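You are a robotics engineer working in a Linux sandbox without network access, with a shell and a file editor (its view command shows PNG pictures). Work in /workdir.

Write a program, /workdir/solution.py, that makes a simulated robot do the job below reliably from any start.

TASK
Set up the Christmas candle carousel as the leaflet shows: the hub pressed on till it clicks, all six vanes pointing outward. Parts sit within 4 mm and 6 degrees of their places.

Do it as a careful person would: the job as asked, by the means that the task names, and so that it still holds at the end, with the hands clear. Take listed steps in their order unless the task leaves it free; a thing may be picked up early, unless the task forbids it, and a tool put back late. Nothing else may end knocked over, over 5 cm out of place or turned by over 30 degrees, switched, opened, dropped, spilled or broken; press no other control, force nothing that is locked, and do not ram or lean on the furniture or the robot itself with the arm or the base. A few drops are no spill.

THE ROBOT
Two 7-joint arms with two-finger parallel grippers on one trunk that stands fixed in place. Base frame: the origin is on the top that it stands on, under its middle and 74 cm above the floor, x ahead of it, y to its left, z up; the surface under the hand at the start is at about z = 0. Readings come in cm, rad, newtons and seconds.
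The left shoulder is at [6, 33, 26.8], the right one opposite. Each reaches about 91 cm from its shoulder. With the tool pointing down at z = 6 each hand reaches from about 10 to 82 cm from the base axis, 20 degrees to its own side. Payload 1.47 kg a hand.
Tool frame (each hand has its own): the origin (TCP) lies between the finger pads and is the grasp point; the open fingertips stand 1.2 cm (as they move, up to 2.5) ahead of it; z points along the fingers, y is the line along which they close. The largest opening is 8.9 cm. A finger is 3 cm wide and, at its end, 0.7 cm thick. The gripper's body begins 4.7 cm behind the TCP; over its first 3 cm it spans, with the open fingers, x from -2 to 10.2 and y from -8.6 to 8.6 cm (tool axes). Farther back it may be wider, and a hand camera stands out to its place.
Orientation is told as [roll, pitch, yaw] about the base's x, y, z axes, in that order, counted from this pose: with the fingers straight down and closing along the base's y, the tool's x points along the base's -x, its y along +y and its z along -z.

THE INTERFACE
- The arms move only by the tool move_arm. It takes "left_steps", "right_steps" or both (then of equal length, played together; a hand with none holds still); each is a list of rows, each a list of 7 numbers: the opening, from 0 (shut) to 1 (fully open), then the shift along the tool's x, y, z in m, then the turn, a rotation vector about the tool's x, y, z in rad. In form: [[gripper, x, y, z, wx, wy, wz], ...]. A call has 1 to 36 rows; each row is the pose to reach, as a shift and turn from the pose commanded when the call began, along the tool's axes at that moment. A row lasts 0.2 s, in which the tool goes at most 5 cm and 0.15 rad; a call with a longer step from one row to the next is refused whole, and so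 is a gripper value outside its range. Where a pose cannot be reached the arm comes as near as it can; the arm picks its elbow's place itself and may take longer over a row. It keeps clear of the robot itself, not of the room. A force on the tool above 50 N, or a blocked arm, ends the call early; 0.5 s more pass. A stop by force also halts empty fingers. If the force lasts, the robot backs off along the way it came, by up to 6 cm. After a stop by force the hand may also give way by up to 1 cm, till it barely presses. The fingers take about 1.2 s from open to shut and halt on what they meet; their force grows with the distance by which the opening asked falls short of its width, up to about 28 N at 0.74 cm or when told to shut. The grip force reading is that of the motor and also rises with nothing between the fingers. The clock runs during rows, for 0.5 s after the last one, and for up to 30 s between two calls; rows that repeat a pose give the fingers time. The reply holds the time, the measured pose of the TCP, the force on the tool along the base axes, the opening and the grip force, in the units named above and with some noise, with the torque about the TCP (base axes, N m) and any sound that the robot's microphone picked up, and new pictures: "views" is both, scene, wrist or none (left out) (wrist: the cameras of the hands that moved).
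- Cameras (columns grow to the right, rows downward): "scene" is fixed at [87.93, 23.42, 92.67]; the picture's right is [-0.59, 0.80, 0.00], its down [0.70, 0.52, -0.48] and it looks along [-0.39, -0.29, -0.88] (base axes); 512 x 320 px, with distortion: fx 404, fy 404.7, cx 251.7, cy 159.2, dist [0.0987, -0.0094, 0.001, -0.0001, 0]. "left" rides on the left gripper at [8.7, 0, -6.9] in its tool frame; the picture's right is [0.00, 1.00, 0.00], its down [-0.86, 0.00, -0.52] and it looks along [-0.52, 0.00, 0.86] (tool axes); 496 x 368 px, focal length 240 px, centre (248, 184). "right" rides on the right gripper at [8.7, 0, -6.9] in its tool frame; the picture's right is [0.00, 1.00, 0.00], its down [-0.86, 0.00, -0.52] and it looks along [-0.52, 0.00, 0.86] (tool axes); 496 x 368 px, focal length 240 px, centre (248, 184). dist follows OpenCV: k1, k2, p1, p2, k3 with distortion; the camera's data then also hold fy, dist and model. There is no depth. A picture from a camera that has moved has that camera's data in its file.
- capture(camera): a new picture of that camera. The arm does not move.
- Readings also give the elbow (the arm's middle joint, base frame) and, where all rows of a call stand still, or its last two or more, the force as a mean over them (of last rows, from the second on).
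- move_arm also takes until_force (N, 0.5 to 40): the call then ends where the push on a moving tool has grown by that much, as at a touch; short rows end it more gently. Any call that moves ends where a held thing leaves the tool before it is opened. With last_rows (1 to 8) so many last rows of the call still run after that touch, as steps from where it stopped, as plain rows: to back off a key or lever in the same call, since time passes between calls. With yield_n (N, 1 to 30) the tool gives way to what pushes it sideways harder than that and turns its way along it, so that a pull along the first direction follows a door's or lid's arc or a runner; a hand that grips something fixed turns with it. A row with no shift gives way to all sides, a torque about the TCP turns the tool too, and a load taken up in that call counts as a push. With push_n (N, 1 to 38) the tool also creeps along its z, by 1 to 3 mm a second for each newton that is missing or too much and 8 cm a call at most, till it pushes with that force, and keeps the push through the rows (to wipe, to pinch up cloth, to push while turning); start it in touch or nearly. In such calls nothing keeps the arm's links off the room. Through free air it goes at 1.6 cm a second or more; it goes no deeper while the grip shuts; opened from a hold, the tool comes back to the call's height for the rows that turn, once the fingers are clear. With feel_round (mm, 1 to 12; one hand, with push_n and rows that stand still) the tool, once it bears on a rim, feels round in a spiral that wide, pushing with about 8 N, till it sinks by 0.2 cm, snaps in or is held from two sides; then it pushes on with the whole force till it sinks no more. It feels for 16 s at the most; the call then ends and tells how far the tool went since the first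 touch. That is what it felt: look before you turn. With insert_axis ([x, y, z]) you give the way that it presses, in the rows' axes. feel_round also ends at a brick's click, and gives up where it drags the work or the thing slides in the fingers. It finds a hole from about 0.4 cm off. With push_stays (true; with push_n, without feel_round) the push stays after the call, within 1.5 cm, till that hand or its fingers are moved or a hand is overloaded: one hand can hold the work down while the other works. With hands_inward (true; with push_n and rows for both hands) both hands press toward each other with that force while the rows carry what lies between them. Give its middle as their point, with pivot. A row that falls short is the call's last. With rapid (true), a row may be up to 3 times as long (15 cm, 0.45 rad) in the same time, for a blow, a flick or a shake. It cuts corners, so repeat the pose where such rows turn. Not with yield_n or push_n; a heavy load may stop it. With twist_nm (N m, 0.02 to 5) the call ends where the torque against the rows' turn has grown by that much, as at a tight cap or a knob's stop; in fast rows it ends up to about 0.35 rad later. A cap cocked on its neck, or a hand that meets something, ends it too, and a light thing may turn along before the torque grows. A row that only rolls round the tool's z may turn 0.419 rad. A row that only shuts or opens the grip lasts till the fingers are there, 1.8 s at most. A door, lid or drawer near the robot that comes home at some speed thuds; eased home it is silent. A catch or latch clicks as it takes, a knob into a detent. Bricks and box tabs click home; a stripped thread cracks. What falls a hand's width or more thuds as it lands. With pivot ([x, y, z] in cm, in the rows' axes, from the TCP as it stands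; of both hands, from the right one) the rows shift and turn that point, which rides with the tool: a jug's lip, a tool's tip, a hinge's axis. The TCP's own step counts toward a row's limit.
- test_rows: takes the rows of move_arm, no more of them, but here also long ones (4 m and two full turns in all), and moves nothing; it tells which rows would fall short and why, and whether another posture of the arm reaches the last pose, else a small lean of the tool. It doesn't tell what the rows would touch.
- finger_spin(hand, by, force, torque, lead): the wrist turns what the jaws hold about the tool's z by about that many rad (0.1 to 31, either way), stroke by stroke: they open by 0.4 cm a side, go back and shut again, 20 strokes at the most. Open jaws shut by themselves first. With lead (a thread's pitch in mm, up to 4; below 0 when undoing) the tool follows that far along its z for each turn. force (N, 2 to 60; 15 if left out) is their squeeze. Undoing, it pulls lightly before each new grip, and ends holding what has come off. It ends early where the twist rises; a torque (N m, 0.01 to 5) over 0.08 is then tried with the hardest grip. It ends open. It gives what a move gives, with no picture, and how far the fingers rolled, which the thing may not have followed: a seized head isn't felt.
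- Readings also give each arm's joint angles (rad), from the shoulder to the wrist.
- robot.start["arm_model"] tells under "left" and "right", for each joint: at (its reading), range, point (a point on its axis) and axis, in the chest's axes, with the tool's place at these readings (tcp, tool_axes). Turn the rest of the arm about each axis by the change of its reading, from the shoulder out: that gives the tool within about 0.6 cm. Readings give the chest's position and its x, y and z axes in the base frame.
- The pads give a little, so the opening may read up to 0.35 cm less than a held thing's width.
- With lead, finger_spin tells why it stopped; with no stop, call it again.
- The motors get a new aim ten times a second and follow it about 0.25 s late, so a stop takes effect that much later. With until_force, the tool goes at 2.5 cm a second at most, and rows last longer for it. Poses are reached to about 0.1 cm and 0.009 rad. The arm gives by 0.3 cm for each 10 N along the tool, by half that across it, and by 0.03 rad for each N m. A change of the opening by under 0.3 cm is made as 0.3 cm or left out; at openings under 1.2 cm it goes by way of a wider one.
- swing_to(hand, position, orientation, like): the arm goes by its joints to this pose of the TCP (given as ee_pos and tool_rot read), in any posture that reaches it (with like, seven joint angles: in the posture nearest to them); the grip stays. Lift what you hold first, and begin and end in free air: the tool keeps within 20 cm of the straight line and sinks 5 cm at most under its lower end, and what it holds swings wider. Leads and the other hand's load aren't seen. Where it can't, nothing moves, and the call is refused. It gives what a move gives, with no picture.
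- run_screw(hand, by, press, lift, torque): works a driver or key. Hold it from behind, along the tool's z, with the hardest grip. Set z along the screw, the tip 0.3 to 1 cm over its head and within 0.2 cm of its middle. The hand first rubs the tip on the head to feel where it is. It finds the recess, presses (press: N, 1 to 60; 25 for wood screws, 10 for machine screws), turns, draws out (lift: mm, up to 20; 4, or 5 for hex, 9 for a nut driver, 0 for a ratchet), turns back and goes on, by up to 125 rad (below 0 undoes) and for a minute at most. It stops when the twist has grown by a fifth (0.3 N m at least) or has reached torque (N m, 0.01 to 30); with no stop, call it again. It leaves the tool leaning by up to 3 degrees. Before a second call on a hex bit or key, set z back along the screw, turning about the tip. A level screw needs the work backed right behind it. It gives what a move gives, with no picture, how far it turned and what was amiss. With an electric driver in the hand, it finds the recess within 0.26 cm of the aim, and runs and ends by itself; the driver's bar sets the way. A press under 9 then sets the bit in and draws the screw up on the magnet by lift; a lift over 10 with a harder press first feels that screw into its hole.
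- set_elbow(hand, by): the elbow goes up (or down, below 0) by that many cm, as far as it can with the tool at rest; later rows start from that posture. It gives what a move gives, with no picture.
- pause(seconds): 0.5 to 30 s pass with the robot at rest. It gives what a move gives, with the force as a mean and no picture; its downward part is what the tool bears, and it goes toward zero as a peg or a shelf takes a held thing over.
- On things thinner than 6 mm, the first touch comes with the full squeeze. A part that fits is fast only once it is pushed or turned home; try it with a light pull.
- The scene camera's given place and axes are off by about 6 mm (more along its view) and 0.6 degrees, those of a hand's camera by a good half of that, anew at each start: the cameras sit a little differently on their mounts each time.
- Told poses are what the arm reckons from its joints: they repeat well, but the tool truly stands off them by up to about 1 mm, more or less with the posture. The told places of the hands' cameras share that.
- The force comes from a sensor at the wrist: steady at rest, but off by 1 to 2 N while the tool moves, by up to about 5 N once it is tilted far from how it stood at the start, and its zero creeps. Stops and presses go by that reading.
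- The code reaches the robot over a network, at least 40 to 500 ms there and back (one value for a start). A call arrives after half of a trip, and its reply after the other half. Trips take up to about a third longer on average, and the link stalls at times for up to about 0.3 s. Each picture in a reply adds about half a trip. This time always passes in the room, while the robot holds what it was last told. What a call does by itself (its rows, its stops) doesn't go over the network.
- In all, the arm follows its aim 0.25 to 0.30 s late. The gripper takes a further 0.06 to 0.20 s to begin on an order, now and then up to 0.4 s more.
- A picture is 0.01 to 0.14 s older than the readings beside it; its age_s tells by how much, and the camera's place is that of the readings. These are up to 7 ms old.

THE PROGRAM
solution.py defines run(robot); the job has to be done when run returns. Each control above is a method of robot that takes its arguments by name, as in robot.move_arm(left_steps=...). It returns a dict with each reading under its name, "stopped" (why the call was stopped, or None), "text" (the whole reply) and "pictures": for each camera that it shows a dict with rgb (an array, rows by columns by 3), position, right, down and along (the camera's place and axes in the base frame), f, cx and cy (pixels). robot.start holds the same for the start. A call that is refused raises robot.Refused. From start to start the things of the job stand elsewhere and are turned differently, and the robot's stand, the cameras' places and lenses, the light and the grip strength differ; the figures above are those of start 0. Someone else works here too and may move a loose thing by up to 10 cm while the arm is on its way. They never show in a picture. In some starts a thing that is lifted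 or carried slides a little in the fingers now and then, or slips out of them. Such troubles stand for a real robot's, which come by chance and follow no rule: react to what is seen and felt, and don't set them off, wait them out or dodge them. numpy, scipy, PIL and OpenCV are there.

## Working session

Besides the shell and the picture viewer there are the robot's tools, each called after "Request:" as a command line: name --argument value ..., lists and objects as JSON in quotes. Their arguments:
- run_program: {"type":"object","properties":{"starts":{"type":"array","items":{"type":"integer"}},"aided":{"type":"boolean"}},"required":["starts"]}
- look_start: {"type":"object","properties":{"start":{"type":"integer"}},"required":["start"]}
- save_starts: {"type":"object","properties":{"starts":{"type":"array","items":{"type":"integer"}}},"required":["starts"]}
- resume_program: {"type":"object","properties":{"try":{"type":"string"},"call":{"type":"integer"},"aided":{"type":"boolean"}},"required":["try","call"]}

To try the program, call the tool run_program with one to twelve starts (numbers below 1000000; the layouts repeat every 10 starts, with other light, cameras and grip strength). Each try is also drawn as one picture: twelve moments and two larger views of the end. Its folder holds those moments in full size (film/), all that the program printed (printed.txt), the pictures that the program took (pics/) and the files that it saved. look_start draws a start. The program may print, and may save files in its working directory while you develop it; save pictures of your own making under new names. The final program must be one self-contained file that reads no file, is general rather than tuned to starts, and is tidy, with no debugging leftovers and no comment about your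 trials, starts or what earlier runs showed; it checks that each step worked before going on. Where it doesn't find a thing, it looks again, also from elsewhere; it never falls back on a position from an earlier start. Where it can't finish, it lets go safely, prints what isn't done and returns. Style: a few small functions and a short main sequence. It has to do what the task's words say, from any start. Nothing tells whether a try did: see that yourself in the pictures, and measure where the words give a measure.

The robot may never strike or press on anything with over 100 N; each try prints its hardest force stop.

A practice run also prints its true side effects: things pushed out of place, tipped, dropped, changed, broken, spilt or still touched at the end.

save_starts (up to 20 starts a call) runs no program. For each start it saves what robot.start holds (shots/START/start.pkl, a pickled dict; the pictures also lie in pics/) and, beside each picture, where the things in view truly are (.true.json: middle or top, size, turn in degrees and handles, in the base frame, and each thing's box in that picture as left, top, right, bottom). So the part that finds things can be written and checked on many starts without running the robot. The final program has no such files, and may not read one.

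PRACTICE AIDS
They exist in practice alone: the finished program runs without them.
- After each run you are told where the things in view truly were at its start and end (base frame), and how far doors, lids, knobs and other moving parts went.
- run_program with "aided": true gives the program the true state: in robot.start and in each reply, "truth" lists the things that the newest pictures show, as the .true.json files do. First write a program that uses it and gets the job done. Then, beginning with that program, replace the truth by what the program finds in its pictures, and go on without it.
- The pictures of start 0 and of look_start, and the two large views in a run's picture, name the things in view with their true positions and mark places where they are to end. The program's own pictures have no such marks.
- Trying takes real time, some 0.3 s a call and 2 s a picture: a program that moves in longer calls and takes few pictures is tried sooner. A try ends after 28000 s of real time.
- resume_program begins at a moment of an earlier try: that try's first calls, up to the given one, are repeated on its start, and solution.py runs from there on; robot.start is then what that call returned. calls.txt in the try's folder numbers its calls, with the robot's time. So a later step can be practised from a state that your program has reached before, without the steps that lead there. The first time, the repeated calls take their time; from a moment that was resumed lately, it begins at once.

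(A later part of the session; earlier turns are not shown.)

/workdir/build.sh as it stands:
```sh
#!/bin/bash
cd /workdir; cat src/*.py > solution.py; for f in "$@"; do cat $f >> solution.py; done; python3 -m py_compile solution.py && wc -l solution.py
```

Request:
run_program --starts '[0,1,2,3,4,5,6,7,8,9,11,13]' --aided true

```text
start 0: the program ran to its end; ended at 579 s after 209 calls; force stops 0; side effects: none; picture: runs/024_start0/film.png
truly, at the start (base frame, cm): white turntable middle [39.3, 21.7, 10.0], turned 90.0 degrees; wooden fir tree middle [53.8, 4.5, 4.3], turned 90.0 degrees; wooden fir tree middle [53.8, 11.5, 4.3], turned 90.0 degrees; turned pillar middle [36.8, 4.5, 8.7], turned 90.0 degrees; turned pillar middle [36.8, 11.0, 8.7], turned 90.0 degrees; red cross beam middle [60.8, 15.5, 1.7], turned 90.0 degrees; short ivory candle middle [45.3, 3.0, 4.6], turned 90.0 degrees; short ivory candle middle [46.5, 7.5, 4.6], turned 90.0 degrees; short ivory candle middle [45.3, 12.0, 4.6], turned 90.0 degrees; short ivory candle middle [46.5, 16.5, 4.6], turned 90.0 degrees; wooden vane middle [58.3, -35.1, 4.0], turned -90.0 degrees; wooden vane middle [48.3, -35.1, 4.0], turned -90.0 degrees; wooden vane middle [38.3, -35.1, 4.0], turned -90.0 degrees; wooden vane middle [58.3, -48.1, 4.0], turned -90.0 degrees; wooden vane middle [48.3, -48.1, 4.0], turned -90.0 degrees; wooden vane middle [38.3, -48.1, 4.0], turned -90.0 degrees
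truly, at the end (base frame, cm): white turntable middle [46.8, -13.5, 11.9], turned 89.0 degrees; wooden fir tree middle [50.4, -13.6, 8.4], turned -180.0 degrees; wooden fir tree middle [43.3, -13.4, 8.4], turned 179.0 degrees; turned pillar middle [46.8, -21.0, 10.4], turned 56.0 degrees; turned pillar middle [46.8, -6.0, 10.4], turned 120.0 degrees; red cross beam middle [46.8, -13.5, 16.9], turned 90.0 degrees; short ivory candle middle [53.3, -20.0, 6.6], turned 0.0 degrees; short ivory candle middle [53.3, -7.0, 6.6], turned 150.0 degrees; short ivory candle middle [40.3, -7.0, 6.6], turned 60.0 degrees; short ivory candle middle [40.3, -20.0, 6.6], turned 60.0 degrees; wooden vane middle [58.3, -35.1, 4.0], turned -90.0 degrees; wooden vane middle [48.3, -35.1, 4.0], turned -90.0 degrees; wooden vane middle [38.3, -35.1, 4.0], turned -90.0 degrees; wooden vane middle [58.3, -48.1, 4.0], turned -90.0 degrees; wooden vane middle [48.3, -48.1, 4.0], turned -90.0 degrees; wooden vane middle [38.3, -48.1, 4.0], turned -90.0 degrees
#39 Trying again: TEST DROP of the turntable at [46. -9. 10.]
#207 Not finished: TEST ends here. Still to be fitted: 1 x hub, 6 x vane.
#209 cpu 55.73824668

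start 1: the program ran to its end; ended at 523 s after 213 calls; force stops 0; side effects: none; picture: runs/024_start1/film.png
truly, at the start (base frame, cm): white turntable middle [44.3, 21.7, 10.0], turned 90.0 degrees; wooden fir tree middle [58.8, 4.5, 4.3], turned 90.0 degrees; wooden fir tree middle [58.8, 11.5, 4.3], turned 90.0 degrees; turned pillar middle [41.8, 4.5, 8.7], turned 90.0 degrees; turned pillar middle [41.8, 11.0, 8.7], turned 90.0 degrees; red cross beam middle [65.8, 15.5, 1.7], turned 90.0 degrees; short ivory candle middle [50.3, 3.0, 4.6], turned 90.0 degrees; short ivory candle middle [51.5, 7.5, 4.6], turned 90.0 degrees; short ivory candle middle [50.3, 12.0, 4.6], turned 90.0 degrees; short ivory candle middle [51.5, 16.5, 4.6], turned 90.0 degrees; wooden vane middle [63.3, -35.1, 4.0], turned -90.0 degrees; wooden vane middle [53.3, -35.1, 4.0], turned -90.0 degrees; wooden vane middle [43.3, -35.1, 4.0], turned -90.0 degrees; wooden vane middle [63.3, -48.1, 4.0], turned -90.0 degrees; wooden vane middle [53.3, -48.1, 4.0], turned -90.0 degrees; wooden vane middle [43.3, -48.1, 4.0], turned -90.0 degrees
truly, at the end (base frame, cm): white turntable middle [51.9, -13.5, 11.9], turned 91.0 degrees; wooden fir tree middle [55.4, -13.5, 8.4], turned -170.0 degrees; wooden fir tree middle [48.3, -13.6, 8.4], turned -179.0 degrees; turned pillar middle [51.8, -21.0, 10.4], turned 30.0 degrees; turned pillar middle [51.9, -6.0, 10.4], turned 120.0 degrees; red cross beam middle [51.9, -13.5, 16.9], turned 90.0 degrees; short ivory candle middle [58.3, -20.1, 6.6], turned 0.0 degrees; short ivory candle middle [58.4, -7.0, 6.6], turned 119.0 degrees; short ivory candle middle [45.4, -7.0, 6.6], turned 60.0 degrees; short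 ivory candle middle [45.3, -20.0, 6.6], turned 60.0 degrees; wooden vane middle [63.3, -35.1, 4.0], turned -90.0 degrees; wooden vane middle [53.3, -35.1, 4.0], turned -90.0 degrees; wooden vane middle [43.3, -35.1, 4.0], turned -90.0 degrees; wooden vane middle [63.3, -48.1, 4.0], turned -90.0 degrees; wooden vane middle [53.3, -48.1, 4.0], turned -90.0 degrees; wooden vane middle [43.3, -48.1, 4.0], turned -90.0 degrees
#38 Trying again: TEST DROP of the turntable at [46. 16. 15.]
#211 Not finished: TEST ends here. Still to be fitted: 1 x hub, 6 x vane.
#213 cpu 65.533788711

start 2: the program ran to its end; ended at 554 s after 214 calls; force stops 0; side effects: none; picture: runs/024_start2/film.png
truly, at the start (base frame, cm): white turntable middle [39.3, 21.7, 10.0], turned 90.0 degrees; wooden fir tree middle [53.8, 4.5, 4.3], turned 90.0 degrees; wooden fir tree middle [53.8, 11.5, 4.3], turned 90.0 degrees; turned pillar middle [36.8, 4.5, 8.7], turned 90.0 degrees; turned pillar middle [36.8, 11.0, 8.7], turned 90.0 degrees; red cross beam middle [60.8, 15.5, 1.7], turned 90.0 degrees; short ivory candle middle [45.3, 3.0, 4.6], turned 90.0 degrees; short ivory candle middle [46.5, 7.5, 4.6], turned 90.0 degrees; short ivory candle middle [45.3, 12.0, 4.6], turned 90.0 degrees; short ivory candle middle [46.5, 16.5, 4.6], turned 90.0 degrees; wooden vane middle [58.3, -35.1, 4.0], turned -90.0 degrees; wooden vane middle [48.3, -35.1, 4.0], turned -90.0 degrees; wooden vane middle [38.3, -35.1, 4.0], turned -90.0 degrees; wooden vane middle [58.3, -48.1, 4.0], turned -90.0 degrees; wooden vane middle [48.3, -48.1, 4.0], turned -90.0 degrees; wooden vane middle [38.3, -48.1, 4.0], turned -90.0 degrees
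truly, at the end (base frame, cm): white turntable middle [46.8, -13.5, 11.9], turned 93.0 degrees; wooden fir tree middle [50.3, -13.3, 8.4], turned -178.0 degrees; wooden fir tree middle [43.2, -13.7, 8.4], turned 167.0 degrees; turned pillar middle [46.8, -21.0, 10.4], turned -30.0 degrees; turned pillar middle [46.8, -6.0, 10.4], turned 120.0 degrees; red cross beam middle [46.8, -13.5, 16.9], turned 90.0 degrees; short ivory candle middle [53.3, -20.0, 6.6], turned 8.0 degrees; short ivory candle middle [53.3, -7.0, 6.6], turned 150.0 degrees; short ivory candle middle [40.3, -7.0, 6.6], turned 60.0 degrees; short ivory candle middle [40.2, -20.0, 6.6], turned 60.0 degrees; wooden vane middle [58.3, -35.1, 4.0], turned -90.0 degrees; wooden vane middle [48.3, -35.1, 4.0], turned -90.0 degrees; wooden vane middle [38.3, -35.1, 4.0], turned -90.0 degrees; wooden vane middle [58.3, -48.1, 4.0], turned -90.0 degrees; wooden vane middle [48.3, -48.1, 4.0], turned -90.0 degrees; wooden vane middle [38.3, -48.1, 4.0], turned -90.0 degrees
#39 Trying again: TEST DROP of the turntable at [ 46. -11.  10.]
#212 Not finished: TEST ends here. Still to be fitted: 1 x hub, 6 x vane.
#214 cpu 56.883829966

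start 3: the program ran to its end; ended at 148 s after 51 calls; force stops 0; side effects: none; picture: runs/024_start3/film.png
truly, at the start (base frame, cm): white turntable middle [39.3, 21.7, 10.0], turned 90.0 degrees; wooden fir tree middle [53.8, 4.5, 4.3], turned 90.0 degrees; wooden fir tree middle [53.8, 11.5, 4.3], turned 90.0 degrees; turned pillar middle [36.8, 4.5, 8.7], turned 90.0 degrees; turned pillar middle [36.8, 11.0, 8.7], turned 90.0 degrees; red cross beam middle [60.8, 15.5, 1.7], turned 90.0 degrees; short ivory candle middle [45.3, 3.0, 4.6], turned 90.0 degrees; short ivory candle middle [46.5, 7.5, 4.6], turned 90.0 degrees; short ivory candle middle [45.3, 12.0, 4.6], turned 90.0 degrees; short ivory candle middle [46.5, 16.5, 4.6], turned 90.0 degrees; wooden vane middle [58.3, -35.1, 4.0], turned -90.0 degrees; wooden vane middle [48.3, -35.1, 4.0], turned -90.0 degrees; wooden vane middle [38.3, -35.1, 4.0], turned -90.0 degrees; wooden vane middle [58.3, -48.1, 4.0], turned -90.0 degrees; wooden vane middle [48.3, -48.1, 4.0], turned -90.0 degrees; wooden vane middle [38.3, -48.1, 4.0], turned -90.0 degrees
truly, at the end (base frame, cm): white turntable middle [36.1, -2.3, 4.6], turned 133.0 degrees; wooden fir tree middle [53.8, 4.5, 4.3], turned 90.0 degrees; wooden fir tree middle [53.8, 11.5, 4.3], turned 90.0 degrees; turned pillar middle [36.5, 4.6, 8.7], turned 102.0 degrees; turned pillar middle [36.8, 11.0, 8.7], turned 90.0 degrees; red cross beam middle [60.8, 15.5, 1.7], turned 90.0 degrees; short ivory candle middle [45.3, 3.0, 4.6], turned 85.0 degrees; short ivory candle middle [46.5, 7.5, 4.6], turned 90.0 degrees; short ivory candle middle [45.3, 12.0, 4.6], turned 90.0 degrees; short ivory candle middle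 [46.5, 16.5, 4.6], turned 90.0 degrees; wooden vane middle [58.3, -35.1, 4.0], turned -90.0 degrees; wooden vane middle [48.3, -35.1, 4.0], turned -90.0 degrees; wooden vane middle [38.3, -35.1, 4.0], turned -90.0 degrees; wooden vane middle [58.3, -48.1, 4.0], turned -90.0 degrees; wooden vane middle [48.3, -48.1, 4.0], turned -90.0 degrees; wooden vane middle [38.3, -48.1, 4.0], turned -90.0 degrees
#36 Trying again: TEST DROP of the turntable at [44. -1. 13.]
#49 Not finished: there is no room to take a turntable. Still to be fitted: 1 x turntable, 2 x tree, 2 x pillar, 1 x beam, 4 x candle, 1 x hub, 6 x vane.
#51 cpu 50.235773447

start 4: the program ran to its end; ended at 621 s after 236 calls; force stops 0; side effects: none; picture: runs/024_start4/film.png
truly, at the start (base frame, cm): white turntable middle [39.3, 21.7, 10.0], turned 90.0 degrees; wooden fir tree middle [53.8, 4.5, 4.3], turned 90.0 degrees; wooden fir tree middle [53.8, 11.5, 4.3], turned 90.0 degrees; turned pillar middle [36.8, 4.5, 8.7], turned 90.0 degrees; turned pillar middle [36.8, 11.0, 8.7], turned 90.0 degrees; red cross beam middle [60.8, 15.5, 1.7], turned 90.0 degrees; short ivory candle middle [45.3, 3.0, 4.6], turned 90.0 degrees; short ivory candle middle [46.5, 7.5, 4.6], turned 90.0 degrees; short ivory candle middle [45.3, 12.0, 4.6], turned 90.0 degrees; short ivory candle middle [46.5, 16.5, 4.6], turned 90.0 degrees; wooden vane middle [58.3, -35.1, 4.0], turned -90.0 degrees; wooden vane middle [48.3, -35.1, 4.0], turned -90.0 degrees; wooden vane middle [38.3, -35.1, 4.0], turned -90.0 degrees; wooden vane middle [58.3, -48.1, 4.0], turned -90.0 degrees; wooden vane middle [48.3, -48.1, 4.0], turned -90.0 degrees; wooden vane middle [38.3, -48.1, 4.0], turned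 -90.0 degrees
truly, at the end (base frame, cm): white turntable middle [46.9, -13.5, 11.9], turned -91.0 degrees; wooden fir tree middle [50.4, -13.5, 8.4], turned 179.0 degrees; wooden fir tree middle [43.3, -13.5, 8.4], turned -180.0 degrees; turned pillar middle [46.8, -21.0, 10.4], turned 55.0 degrees; turned pillar middle [46.9, -6.0, 10.4], turned 120.0 degrees; red cross beam middle [46.8, -13.5, 16.9], turned 90.0 degrees; short ivory candle middle [53.3, -20.1, 6.6], turned 0.0 degrees; short ivory candle middle [53.4, -7.0, 6.6], turned 147.0 degrees; short ivory candle middle [40.4, -7.0, 6.6], turned 60.0 degrees; short ivory candle middle [40.3, -20.0, 6.6], turned 60.0 degrees; wooden vane middle [58.3, -35.1, 4.0], turned -90.0 degrees; wooden vane middle [48.3, -35.1, 4.0], turned -90.0 degrees; wooden vane middle [38.3, -35.1, 4.0], turned -90.0 degrees; wooden vane middle [58.3, -48.1, 4.0], turned -90.0 degrees; wooden vane middle [48.3, -48.1, 4.0], turned -90.0 degrees; wooden vane middle [38.3, -48.1, 4.0], turned -90.0 degrees
#38 Trying again: TEST DROP of the turntable at [40. 19. 14.]
#150 Trying again: stopped in row 7 (left hand): the held thing left the tool; the commanded pose is now the measured one
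#234 Not finished: TEST ends here. Still to be fitted: 1 x hub, 6 x vane.
#236 cpu 63.558081331

start 5: the program ran to its end; ended at 587 s after 215 calls; force stops 0; side effects: none; picture: runs/024_start5/film.png
truly, at the start (base frame, cm): white turntable middle [39.3, 21.7, 10.0], turned 90.0 degrees; wooden fir tree middle [53.8, 4.5, 4.3], turned 90.0 degrees; wooden fir tree middle [53.8, 11.5, 4.3], turned 90.0 degrees; turned pillar middle [36.8, 4.5, 8.7], turned 90.0 degrees; turned pillar middle [36.8, 11.0, 8.7], turned 90.0 degrees; red cross beam middle [60.8, 15.5, 1.7], turned 90.0 degrees; short ivory candle middle [45.3, 3.0, 4.6], turned 90.0 degrees; short ivory candle middle [46.5, 7.5, 4.6], turned 90.0 degrees; short ivory candle middle [45.3, 12.0, 4.6], turned 90.0 degrees; short ivory candle middle [46.5, 16.5, 4.6], turned 90.0 degrees; wooden vane middle [58.3, -35.1, 4.0], turned -90.0 degrees; wooden vane middle [48.3, -35.1, 4.0], turned -90.0 degrees; wooden vane middle [38.3, -35.1, 4.0], turned -90.0 degrees; wooden vane middle [58.3, -48.1, 4.0], turned -90.0 degrees; wooden vane middle [48.3, -48.1, 4.0], turned -90.0 degrees; wooden vane middle [38.3, -48.1, 4.0], turned -90.0 degrees
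truly, at the end (base frame, cm): white turntable middle [46.8, -13.5, 11.9], turned 90.0 degrees; wooden fir tree middle [50.4, -13.5, 8.4], turned -179.0 degrees; wooden fir tree middle [43.2, -13.5, 8.4], turned 179.0 degrees; turned pillar middle [46.7, -21.0, 10.4], turned 60.0 degrees; turned pillar middle [46.8, -6.0, 10.4], turned 119.0 degrees; red cross beam middle [46.7, -13.5, 16.9], turned 90.0 degrees; short ivory candle middle [53.3, -20.0, 6.6], turned 0.0 degrees; short ivory candle middle [53.3, -7.0, 6.6], turned 150.0 degrees; short ivory candle middle [40.3, -7.0, 6.6], turned 60.0 degrees; short ivory candle middle [40.3, -20.0, 6.6], turned 60.0 degrees; wooden vane middle [58.3, -35.1, 4.0], turned -90.0 degrees; wooden vane middle [48.3, -35.1, 4.0], turned -90.0 degrees; wooden vane middle [38.3, -35.1, 4.0], turned -90.0 degrees; wooden vane middle [58.3, -48.1, 4.0], turned -90.0 degrees; wooden vane middle [48.3, -48.1, 4.0], turned -90.0 degrees; wooden vane middle [38.3, -48.1, 4.0], turned -90.0 degrees
#39 Trying again: TEST DROP of the turntable at [41. 16. 15.]
#213 Not finished: TEST ends here. Still to be fitted: 1 x hub, 6 x vane.
#215 cpu 56.334235877

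start 6: the program ran to its end; ended at 602 s after 214 calls; force stops 0; side effects: none; picture: runs/024_start6/film.png
truly, at the start (base frame, cm): white turntable middle [39.3, 21.7, 10.0], turned 90.0 degrees; wooden fir tree middle [53.8, 4.5, 4.3], turned 90.0 degrees; wooden fir tree middle [53.8, 11.5, 4.3], turned 90.0 degrees; turned pillar middle [36.8, 4.5, 8.7], turned 90.0 degrees; turned pillar middle [36.8, 11.0, 8.7], turned 90.0 degrees; red cross beam middle [60.8, 15.5, 1.7], turned 90.0 degrees; short ivory candle middle [45.3, 3.0, 4.6], turned 90.0 degrees; short ivory candle middle [46.5, 7.5, 4.6], turned 90.0 degrees; short ivory candle middle [45.3, 12.0, 4.6], turned 90.0 degrees; short ivory candle middle [46.5, 16.5, 4.6], turned 90.0 degrees; wooden vane middle [58.3, -35.1, 4.0], turned -90.0 degrees; wooden vane middle [48.3, -35.1, 4.0], turned -90.0 degrees; wooden vane middle [38.3, -35.1, 4.0], turned -90.0 degrees; wooden vane middle [58.3, -48.1, 4.0], turned -90.0 degrees; wooden vane middle [48.3, -48.1, 4.0], turned -90.0 degrees; wooden vane middle [38.3, -48.1, 4.0], turned -90.0 degrees
truly, at the end (base frame, cm): white turntable middle [46.8, -13.5, 11.9], turned 91.0 degrees; wooden fir tree middle [50.3, -13.5, 8.4], turned -179.0 degrees; wooden fir tree middle [43.2, -13.6, 8.4], turned -180.0 degrees; turned pillar middle [46.8, -21.0, 10.4], turned 60.0 degrees; turned pillar middle [46.8, -6.0, 10.4], turned 120.0 degrees; red cross beam middle [46.8, -13.6, 16.9], turned 90.0 degrees; short ivory candle middle [53.3, -20.0, 6.6], turned 0.0 degrees; short ivory candle middle [53.2, -7.0, 6.6], turned 150.0 degrees; short ivory candle middle [40.2, -7.0, 6.6], turned 60.0 degrees; short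 ivory candle middle [40.3, -20.0, 6.6], turned 60.0 degrees; wooden vane middle [58.3, -35.1, 4.0], turned -90.0 degrees; wooden vane middle [48.3, -35.1, 4.0], turned -90.0 degrees; wooden vane middle [38.3, -35.1, 4.0], turned -90.0 degrees; wooden vane middle [58.3, -48.1, 4.0], turned -90.0 degrees; wooden vane middle [48.3, -48.1, 4.0], turned -90.0 degrees; wooden vane middle [38.3, -48.1, 4.0], turned -90.0 degrees
#38 Trying again: TEST DROP of the turntable at [41. 16. 15.]
#212 Not finished: TEST ends here. Still to be fitted: 1 x hub, 6 x vane.
#214 cpu 54.330286292

start 7: the program ran to its end; ended at 557 s after 232 calls; force stops 0; side effects: none; picture: runs/024_start7/film.png
truly, at the start (base frame, cm): white turntable middle [39.3, 21.7, 10.0], turned 90.0 degrees; wooden fir tree middle [53.8, 4.5, 4.3], turned 90.0 degrees; wooden fir tree middle [53.8, 11.5, 4.3], turned 90.0 degrees; turned pillar middle [36.8, 4.5, 8.7], turned 90.0 degrees; turned pillar middle [36.8, 11.0, 8.7], turned 90.0 degrees; red cross beam middle [60.8, 15.5, 1.7], turned 90.0 degrees; short ivory candle middle [45.3, 3.0, 4.6], turned 90.0 degrees; short ivory candle middle [46.5, 7.5, 4.6], turned 90.0 degrees; short ivory candle middle [45.3, 12.0, 4.6], turned 90.0 degrees; short ivory candle middle [46.5, 16.5, 4.6], turned 90.0 degrees; wooden vane middle [58.3, -35.1, 4.0], turned -90.0 degrees; wooden vane middle [48.3, -35.1, 4.0], turned -90.0 degrees; wooden vane middle [38.3, -35.1, 4.0], turned -90.0 degrees; wooden vane middle [58.3, -48.1, 4.0], turned -90.0 degrees; wooden vane middle [48.3, -48.1, 4.0], turned -90.0 degrees; wooden vane middle [38.3, -48.1, 4.0], turned -90.0 degrees
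truly, at the end (base frame, cm): white turntable middle [46.7, -13.5, 11.9], turned 91.0 degrees; wooden fir tree middle [50.3, -13.5, 8.4], turned 179.0 degrees; wooden fir tree middle [43.1, -13.5, 8.4], turned 165.0 degrees; turned pillar middle [46.8, -21.0, 10.4], turned 30.0 degrees; turned pillar middle [46.8, -6.0, 10.4], turned 90.0 degrees; red cross beam middle [46.8, -13.5, 16.9], turned 90.0 degrees; short ivory candle middle [53.2, -20.0, 6.6], turned -1.0 degrees; short ivory candle middle [53.3, -7.0, 6.6], turned 147.0 degrees; short ivory candle middle [40.3, -7.0, 6.6], turned 60.0 degrees; short ivory candle middle [40.3, -20.0, 6.6], turned 60.0 degrees; wooden vane middle [58.3, -35.1, 4.0], turned -90.0 degrees; wooden vane middle [48.3, -35.1, 4.0], turned -90.0 degrees; wooden vane middle [38.3, -35.1, 4.0], turned -90.0 degrees; wooden vane middle [58.3, -48.1, 4.0], turned -90.0 degrees; wooden vane middle [48.3, -48.1, 4.0], turned -90.0 degrees; wooden vane middle [38.3, -48.1, 4.0], turned -90.0 degrees
#38 Trying again: TEST DROP of the turntable at [ 46. -12.  10.]
#230 Not finished: TEST ends here. Still to be fitted: 1 x hub, 6 x vane.
#232 cpu 63.321376192

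start 8: the program ran to its end; ended at 606 s after 228 calls; force stops 0; side effects: none; picture: runs/024_start8/film.png
truly, at the start (base frame, cm): white turntable middle [39.3, 21.7, 10.0], turned 90.0 degrees; wooden fir tree middle [53.8, 4.5, 4.3], turned 90.0 degrees; wooden fir tree middle [53.8, 11.5, 4.3], turned 90.0 degrees; turned pillar middle [36.8, 4.5, 8.7], turned 90.0 degrees; turned pillar middle [36.8, 11.0, 8.7], turned 90.0 degrees; red cross beam middle [60.8, 15.5, 1.7], turned 90.0 degrees; short ivory candle middle [45.3, 3.0, 4.6], turned 90.0 degrees; short ivory candle middle [46.5, 7.5, 4.6], turned 90.0 degrees; short ivory candle middle [45.3, 12.0, 4.6], turned 90.0 degrees; short ivory candle middle [46.5, 16.5, 4.6], turned 90.0 degrees; wooden vane middle [58.3, -35.1, 4.0], turned -90.0 degrees; wooden vane middle [48.3, -35.1, 4.0], turned -90.0 degrees; wooden vane middle [38.3, -35.1, 4.0], turned -90.0 degrees; wooden vane middle [58.3, -48.1, 4.0], turned -90.0 degrees; wooden vane middle [48.3, -48.1, 4.0], turned -90.0 degrees; wooden vane middle [38.3, -48.1, 4.0], turned -90.0 degrees
truly, at the end (base frame, cm): white turntable middle [46.8, -13.5, 11.9], turned 91.0 degrees; wooden fir tree middle [50.3, -13.5, 8.4], turned -179.0 degrees; wooden fir tree middle [43.2, -13.5, 8.4], turned -179.0 degrees; turned pillar middle [46.8, -21.0, 10.4], turned 60.0 degrees; turned pillar middle [46.7, -6.0, 10.4], turned 90.0 degrees; red cross beam middle [46.8, -13.6, 16.9], turned 90.0 degrees; short ivory candle middle [53.3, -20.0, 6.6], turned 0.0 degrees; short ivory candle middle [53.2, -7.0, 6.6], turned 150.0 degrees; short ivory candle middle [40.3, -7.0, 6.6], turned 60.0 degrees; short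 ivory candle middle [40.3, -20.1, 6.6], turned 60.0 degrees; wooden vane middle [58.3, -35.1, 4.0], turned -90.0 degrees; wooden vane middle [48.3, -35.1, 4.0], turned -90.0 degrees; wooden vane middle [38.3, -35.1, 4.0], turned -90.0 degrees; wooden vane middle [58.3, -48.1, 4.0], turned -90.0 degrees; wooden vane middle [48.3, -48.1, 4.0], turned -90.0 degrees; wooden vane middle [38.3, -48.1, 4.0], turned -90.0 degrees
#38 Trying again: TEST DROP of the turntable at [ 47. -13.  10.]
#226 Not finished: TEST ends here. Still to be fitted: 1 x hub, 6 x vane.
#228 cpu 65.007661259

start 9: the program ran to its end; ended at 140 s after 53 calls; force stops 0; side effects: none; picture: runs/024_start9/film.png
truly, at the start (base frame, cm): white turntable middle [44.3, 21.7, 10.0], turned 90.0 degrees; wooden fir tree middle [58.8, 4.5, 4.3], turned 90.0 degrees; wooden fir tree middle [58.8, 11.5, 4.3], turned 90.0 degrees; turned pillar middle [41.8, 4.5, 8.7], turned 90.0 degrees; turned pillar middle [41.8, 11.0, 8.7], turned 90.0 degrees; red cross beam middle [65.8, 15.5, 1.7], turned 90.0 degrees; short ivory candle middle [50.3, 3.0, 4.6], turned 90.0 degrees; short ivory candle middle [51.5, 7.5, 4.6], turned 90.0 degrees; short ivory candle middle [50.3, 12.0, 4.6], turned 90.0 degrees; short ivory candle middle [51.5, 16.5, 4.6], turned 90.0 degrees; wooden vane middle [63.3, -35.1, 4.0], turned -90.0 degrees; wooden vane middle [53.3, -35.1, 4.0], turned -90.0 degrees; wooden vane middle [43.3, -35.1, 4.0], turned -90.0 degrees; wooden vane middle [63.3, -48.1, 4.0], turned -90.0 degrees; wooden vane middle [53.3, -48.1, 4.0], turned -90.0 degrees; wooden vane middle [43.3, -48.1, 4.0], turned -90.0 degrees
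truly, at the end (base frame, cm): white turntable middle [42.1, 15.2, 9.2], turned 104.0 degrees; wooden fir tree middle [58.8, 4.5, 4.3], turned 90.0 degrees; wooden fir tree middle [58.8, 11.5, 4.3], turned 90.0 degrees; turned pillar middle [41.8, 4.5, 8.7], turned 90.0 degrees; turned pillar middle [41.8, 10.9, 8.7], turned 90.0 degrees; red cross beam middle [65.8, 15.5, 1.7], turned 90.0 degrees; short ivory candle middle [50.3, 3.0, 4.6], turned 90.0 degrees; short ivory candle middle [51.5, 7.5, 4.6], turned 90.0 degrees; short ivory candle middle [50.3, 12.0, 4.6], turned 90.0 degrees; short ivory candle middle [51.5, 16.5, 4.6], turned 90.0 degrees; wooden vane middle [63.3, -35.1, 4.0], turned -90.0 degrees; wooden vane middle [53.3, -35.1, 4.0], turned -90.0 degrees; wooden vane middle [43.3, -35.1, 4.0], turned -90.0 degrees; wooden vane middle [63.3, -48.1, 4.0], turned -90.0 degrees; wooden vane middle [53.3, -48.1, 4.0], turned -90.0 degrees; wooden vane middle [43.3, -48.1, 4.0], turned -90.0 degrees
#40 Trying again: TEST DROP of the turntable at [45. 18. 15.]
#52 Not finished: there is no room to take a turntable. Still to be fitted: 1 x turntable, 2 x tree, 2 x pillar, 1 x beam, 4 x candle, 1 x hub, 6 x vane.
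#53 cpu 49.928932497

start 11: the program ran to its end; ended at 579 s after 230 calls; force stops 0; side effects: none; picture: runs/024_start11/film.png
truly, at the start (base frame, cm): white turntable middle [44.3, 21.7, 10.0], turned 90.0 degrees; wooden fir tree middle [58.8, 4.5, 4.3], turned 90.0 degrees; wooden fir tree middle [58.8, 11.5, 4.3], turned 90.0 degrees; turned pillar middle [41.8, 4.5, 8.7], turned 90.0 degrees; turned pillar middle [41.8, 11.0, 8.7], turned 90.0 degrees; red cross beam middle [65.8, 15.5, 1.7], turned 90.0 degrees; short ivory candle middle [50.3, 3.0, 4.6], turned 90.0 degrees; short ivory candle middle [51.5, 7.5, 4.6], turned 90.0 degrees; short ivory candle middle [50.3, 12.0, 4.6], turned 90.0 degrees; short ivory candle middle [51.5, 16.5, 4.6], turned 90.0 degrees; wooden vane middle [63.3, -35.1, 4.0], turned -90.0 degrees; wooden vane middle [53.3, -35.1, 4.0], turned -90.0 degrees; wooden vane middle [43.3, -35.1, 4.0], turned -90.0 degrees; wooden vane middle [63.3, -48.1, 4.0], turned -90.0 degrees; wooden vane middle [53.3, -48.1, 4.0], turned -90.0 degrees; wooden vane middle [43.3, -48.1, 4.0], turned -90.0 degrees
truly, at the end (base frame, cm): white turntable middle [51.8, -13.5, 11.9], turned 91.0 degrees; wooden fir tree middle [55.4, -13.5, 8.4], turned -180.0 degrees; wooden fir tree middle [48.3, -13.6, 8.4], turned 180.0 degrees; turned pillar middle [51.8, -21.1, 10.4], turned 52.0 degrees; turned pillar middle [51.8, -6.1, 10.4], turned 120.0 degrees; red cross beam middle [51.8, -13.6, 16.9], turned 90.0 degrees; short ivory candle middle [58.3, -20.1, 6.6], turned -7.0 degrees; short ivory candle middle [58.3, -7.1, 6.6], turned 120.0 degrees; short ivory candle middle [45.3, -7.0, 6.6], turned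 60.0 degrees; short ivory candle middle [45.2, -20.0, 6.6], turned 60.0 degrees; wooden vane middle [63.3, -35.1, 4.0], turned -90.0 degrees; wooden vane middle [53.3, -35.1, 4.0], turned -90.0 degrees; wooden vane middle [43.3, -35.1, 4.0], turned -90.0 degrees; wooden vane middle [63.3, -48.1, 4.0], turned -90.0 degrees; wooden vane middle [53.3, -48.1, 4.0], turned -90.0 degrees; wooden vane middle [43.3, -48.1, 4.0], turned -90.0 degrees
#38 Trying again: TEST DROP of the turntable at [50. -4. 11.]
#228 Not finished: TEST ends here. Still to be fitted: 1 x hub, 6 x vane.
#230 cpu 60.852941418

start 13: the program ran to its end; ended at 523 s after 207 calls; force stops 0; side effects: none; picture: runs/024_start13/film.png
truly, at the start (base frame, cm): white turntable middle [39.3, 21.7, 10.0], turned 90.0 degrees; wooden fir tree middle [53.8, 4.5, 4.3], turned 90.0 degrees; wooden fir tree middle [53.8, 11.5, 4.3], turned 90.0 degrees; turned pillar middle [36.8, 4.5, 8.7], turned 90.0 degrees; turned pillar middle [36.8, 11.0, 8.7], turned 90.0 degrees; red cross beam middle [60.8, 15.5, 1.7], turned 90.0 degrees; short ivory candle middle [45.3, 3.0, 4.6], turned 90.0 degrees; short ivory candle middle [46.5, 7.5, 4.6], turned 90.0 degrees; short ivory candle middle [45.3, 12.0, 4.6], turned 90.0 degrees; short ivory candle middle [46.5, 16.5, 4.6], turned 90.0 degrees; wooden vane middle [58.3, -35.1, 4.0], turned -90.0 degrees; wooden vane middle [48.3, -35.1, 4.0], turned -90.0 degrees; wooden vane middle [38.3, -35.1, 4.0], turned -90.0 degrees; wooden vane middle [58.3, -48.1, 4.0], turned -90.0 degrees; wooden vane middle [48.3, -48.1, 4.0], turned -90.0 degrees; wooden vane middle [38.3, -48.1, 4.0], turned -90.0 degrees
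truly, at the end (base frame, cm): white turntable middle [46.9, -13.5, 11.9], turned 91.0 degrees; wooden fir tree middle [50.4, -13.5, 8.4], turned -172.0 degrees; wooden fir tree middle [43.3, -13.5, 8.4], turned -180.0 degrees; turned pillar middle [46.9, -21.0, 10.4], turned 60.0 degrees; turned pillar middle [46.8, -6.0, 10.4], turned 90.0 degrees; red cross beam middle [46.8, -13.5, 16.9], turned 90.0 degrees; short ivory candle middle [53.4, -20.0, 6.6], turned 0.0 degrees; short ivory candle middle [53.4, -7.0, 6.6], turned 150.0 degrees; short ivory candle middle [40.3, -7.0, 6.6], turned 60.0 degrees; short ivory candle middle [40.3, -20.0, 6.6], turned 60.0 degrees; wooden vane middle [58.3, -35.1, 4.0], turned -90.0 degrees; wooden vane middle [48.3, -35.1, 4.0], turned -90.0 degrees; wooden vane middle [38.3, -35.1, 4.0], turned -90.0 degrees; wooden vane middle [58.3, -48.1, 4.0], turned -90.0 degrees; wooden vane middle [48.3, -48.1, 4.0], turned -90.0 degrees; wooden vane middle [38.3, -48.1, 4.0], turned -90.0 degrees
#36 Trying again: TEST DROP of the turntable at [40. 16. 15.]
#205 Not finished: TEST ends here. Still to be fitted: 1 x hub, 6 x vane.
#207 cpu 55.097067304
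```

```bash
cd /workdir && for s in 0 1 2 3 4 5 6 7 8 9 11 13; do echo "=== $s"; grep -E "relocated|PICK.*turnt|Trying|Not fin|hold.*|inplace.*turnt|inplace False" runs/024_start$s/dev.txt | awk '/TEST DROP/{on=1} on' | head -9 | grep -v "hold" | cut -c1-150; done
```

```text
=== 0
Trying again: TEST DROP of the turntable at [46. -9. 10.]
  relocated #51 turntable [44.96 -5.79  2.97] yaw95.8 tilt[  2.2 -21.8] TRUE-est [0.   0.01 0.09] yaw87.0 tilt22
PICK #51 turntable right [44.96 -5.79  2.97] yaw95.8 tilt[  2.2 -21.8]
  inplace True turntable off[-0.03  0.07  0.04] [ 0.3  0.  -0.1]
=== 1
Trying again: TEST DROP of the turntable at [46. 16. 15.]
  relocated #50 turntable [44.43 21.67  1.3 ] yaw180.0 tilt[0. 0.] TRUE-est [-0.13 -0.07  0.  ] yaw90.0 tilt0
PICK #50 turntable left [44.43 21.67  1.3 ] yaw180.0 tilt[0. 0.]
  inplace True turntable off[-0.05 -0.05  0.02] [-0.1 -0.2 -0.9]
=== 2
Trying again: TEST DROP of the turntable at [ 46. -11.  10.]
  relocated #51 turntable [45.76 -7.6   2.86] yaw-101.0 tilt[ 2.2 11. ] TRUE-est [-0.08  0.02  0.11] yaw94.0 tilt12
PICK #51 turntable right [45.76 -7.6   2.86] yaw-101.0 tilt[ 2.2 11. ]
  inplace True turntable off[ 0.   -0.01 -0.1 ] [ 0.4 -0.1  1.8]
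=== 3
Trying again: TEST DROP of the turntable at [44. -1. 13.]
  relocated #49 turntable [42.99  2.59  6.68] yaw35.1 tilt[-45.5 -32. ] TRUE-est [ 0.02 -0.03 -0.03] yaw133.0 tilt104
Not finished: there is no room to take a turntable. Still to be fitted: 1 x turntable, 2 x tree, 2 x pillar, 1 x beam, 4 x candle, 1 x hub, 6 x vane.
=== 4
Trying again: TEST DROP of the turntable at [40. 19. 14.]
  relocated #49 turntable [39.33 21.35  3.49] yaw-175.3 tilt[-42.5  -3.5] TRUE-est [-0.08 -0.02 -0.  ] yaw93.0 tilt48
PICK #50 turntable right [39.33 21.35  3.49] yaw4.7 tilt[-42.5  -3.5]
  inplace True turntable off[-0.02  0.01  0.05] [-0.2 -0.8  1.9]
=== 5
Trying again: TEST DROP of the turntable at [41. 16. 15.]
  relocated #51 turntable [40.38 18.61  1.47] yaw-111.5 tilt[ -8.  -20.3] TRUE-est [-0.06 -0.02 -0.01] yaw89.0 tilt23
PICK #52 turntable right [40.38 18.61  1.47] yaw-111.5 tilt[ -8.  -20.3]
  inplace True turntable off[ 0.01  0.07 -0.01] [-0.   0.  -0.4]
=== 6
Trying again: TEST DROP of the turntable at [41. 16. 15.]
  relocated #50 turntable [39.73 18.83  1.27] yaw-107.9 tilt[ -7.5 -23.3] TRUE-est [-0.09  0.01  0.06] yaw95.0 tilt25
PICK #51 turntable right [39.73 18.83  1.27] yaw-107.9 tilt[ -7.5 -23.3]
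  inplace True turntable off[ 0.05  0.04 -0.05] [-0.  -0.2  0.5]
=== 7
Trying again: TEST DROP of the turntable at [ 46. -12.  10.]
  relocated #50 turntable [44.91 -5.36  3.04] yaw97.6 tilt[-5.2 38.5] TRUE-est [ 0.08  0.1  -0.03] yaw90.0 tilt44
PICK #50 turntable right [44.91 -5.36  3.04] yaw-82.4 tilt[-5.2 38.5]
  inplace False turntable off[ 0.01 -0.07 -0.1 ] [  0.   -0.5 -11.3]
PICK #71 turntable right [ 46.72 -13.5    3.  ] yaw168.8 tilt[0.5 0. ]
  inplace True turntable off[-0.07  0.    0.09] [ 0.1 -0.1  0.4]
=== 8
Trying again: TEST DROP of the turntable at [ 47. -13.  10.]
  relocated #50 turntable [46.81 -9.19  2.99] yaw161.3 tilt[-16.9   5.7] TRUE-est [-0.05  0.12  0.04] yaw95.0 tilt18
PICK #50 turntable right [46.81 -9.19  2.99] yaw161.3 tilt[-16.9   5.7]
  inplace True turntable off[-0.07 -0.04  0.03] [-0.2  0.1 -0.3]
=== 9
Trying again: TEST DROP of the turntable at [45. 18. 15.]
  relocated #52 turntable [44.26 21.42  3.42] yaw-109.1 tilt[-13.9 -40.2] TRUE-est [-0.05 -0.1  -0.04] yaw104.0 tilt49
Not finished: there is no room to take a turntable. Still to be fitted: 1 x turntable, 2 x tree, 2 x pillar, 1 x beam, 4 x candle, 1 x hub, 6 x vane.
=== 11
Trying again: TEST DROP of the turntable at [50. -4. 11.]
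  relocated #51 turntable [49.45  4.17  3.52] yaw-170.0 tilt[-42.5  -7.5] TRUE-est [-0.1  -0.13 -0.05] yaw120.0 tilt49
PICK #51 turntable right [49.45  4.17  3.52] yaw10.0 tilt[-42.5  -7.5]
  inplace False turntable off[-0.08 -0.02 -0.06] [ -0.3   0.1 -82.1]
PICK #72 turntable right [ 51.85 -13.35   3.04] yaw-82.2 tilt[-0.3 -0.1]
  inplace True turntable off[-0.05  0.01  0.02] [ 0.1  0.1 -0.2]
=== 13
Trying again: TEST DROP of the turntable at [40. 16. 15.]
  relocated #48 turntable [40.48 16.78  1.11] yaw114.5 tilt[ 2.5 -5.5] TRUE-est [ 0.03 -0.04  0.04] yaw103.0 tilt6
PICK #49 turntable right [40.48 16.78  1.11] yaw-65.5 tilt[ 2.5 -5.5]
  inplace True turntable off[-0.04 -0.07 -0.09] [0.1 0.4 0.3]
```

```bash
cd /workdir && ./build.sh && rm -rf src_025 && cp -r src src_025 && cp solution.py solution_025.py && grep -n -i -E "truth|debug|TEST|inject|open\(|pickle|import " solution.py; awk 'length>120' solution.py; python3 -m pyflakes solution.py 2>/dev/null; ls runs | sed 's/.*start//' | sort -n | uniq | tr '\n' ' '
```

```text
1162 solution.py
6:from itertools import product
8:import cv2
9:import numpy as np
10:from scipy.spatial import ConvexHull
11:from scipy.spatial.transform import Rotation
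0 1 2 3 4 5 6 7 8 9 10 11 12 13 14 15 16 17 18 19 20 21 22 23 24 25 26 27 28 29 30 31 32 33 34 35 36 37 38 39 40 41 42 43 44 45 46 47 48 49 50 51 52 53 61 62 65 69 1054 2061 3079 4086 5097 60108 70119 80123 90131 123452 654325 987650 
```

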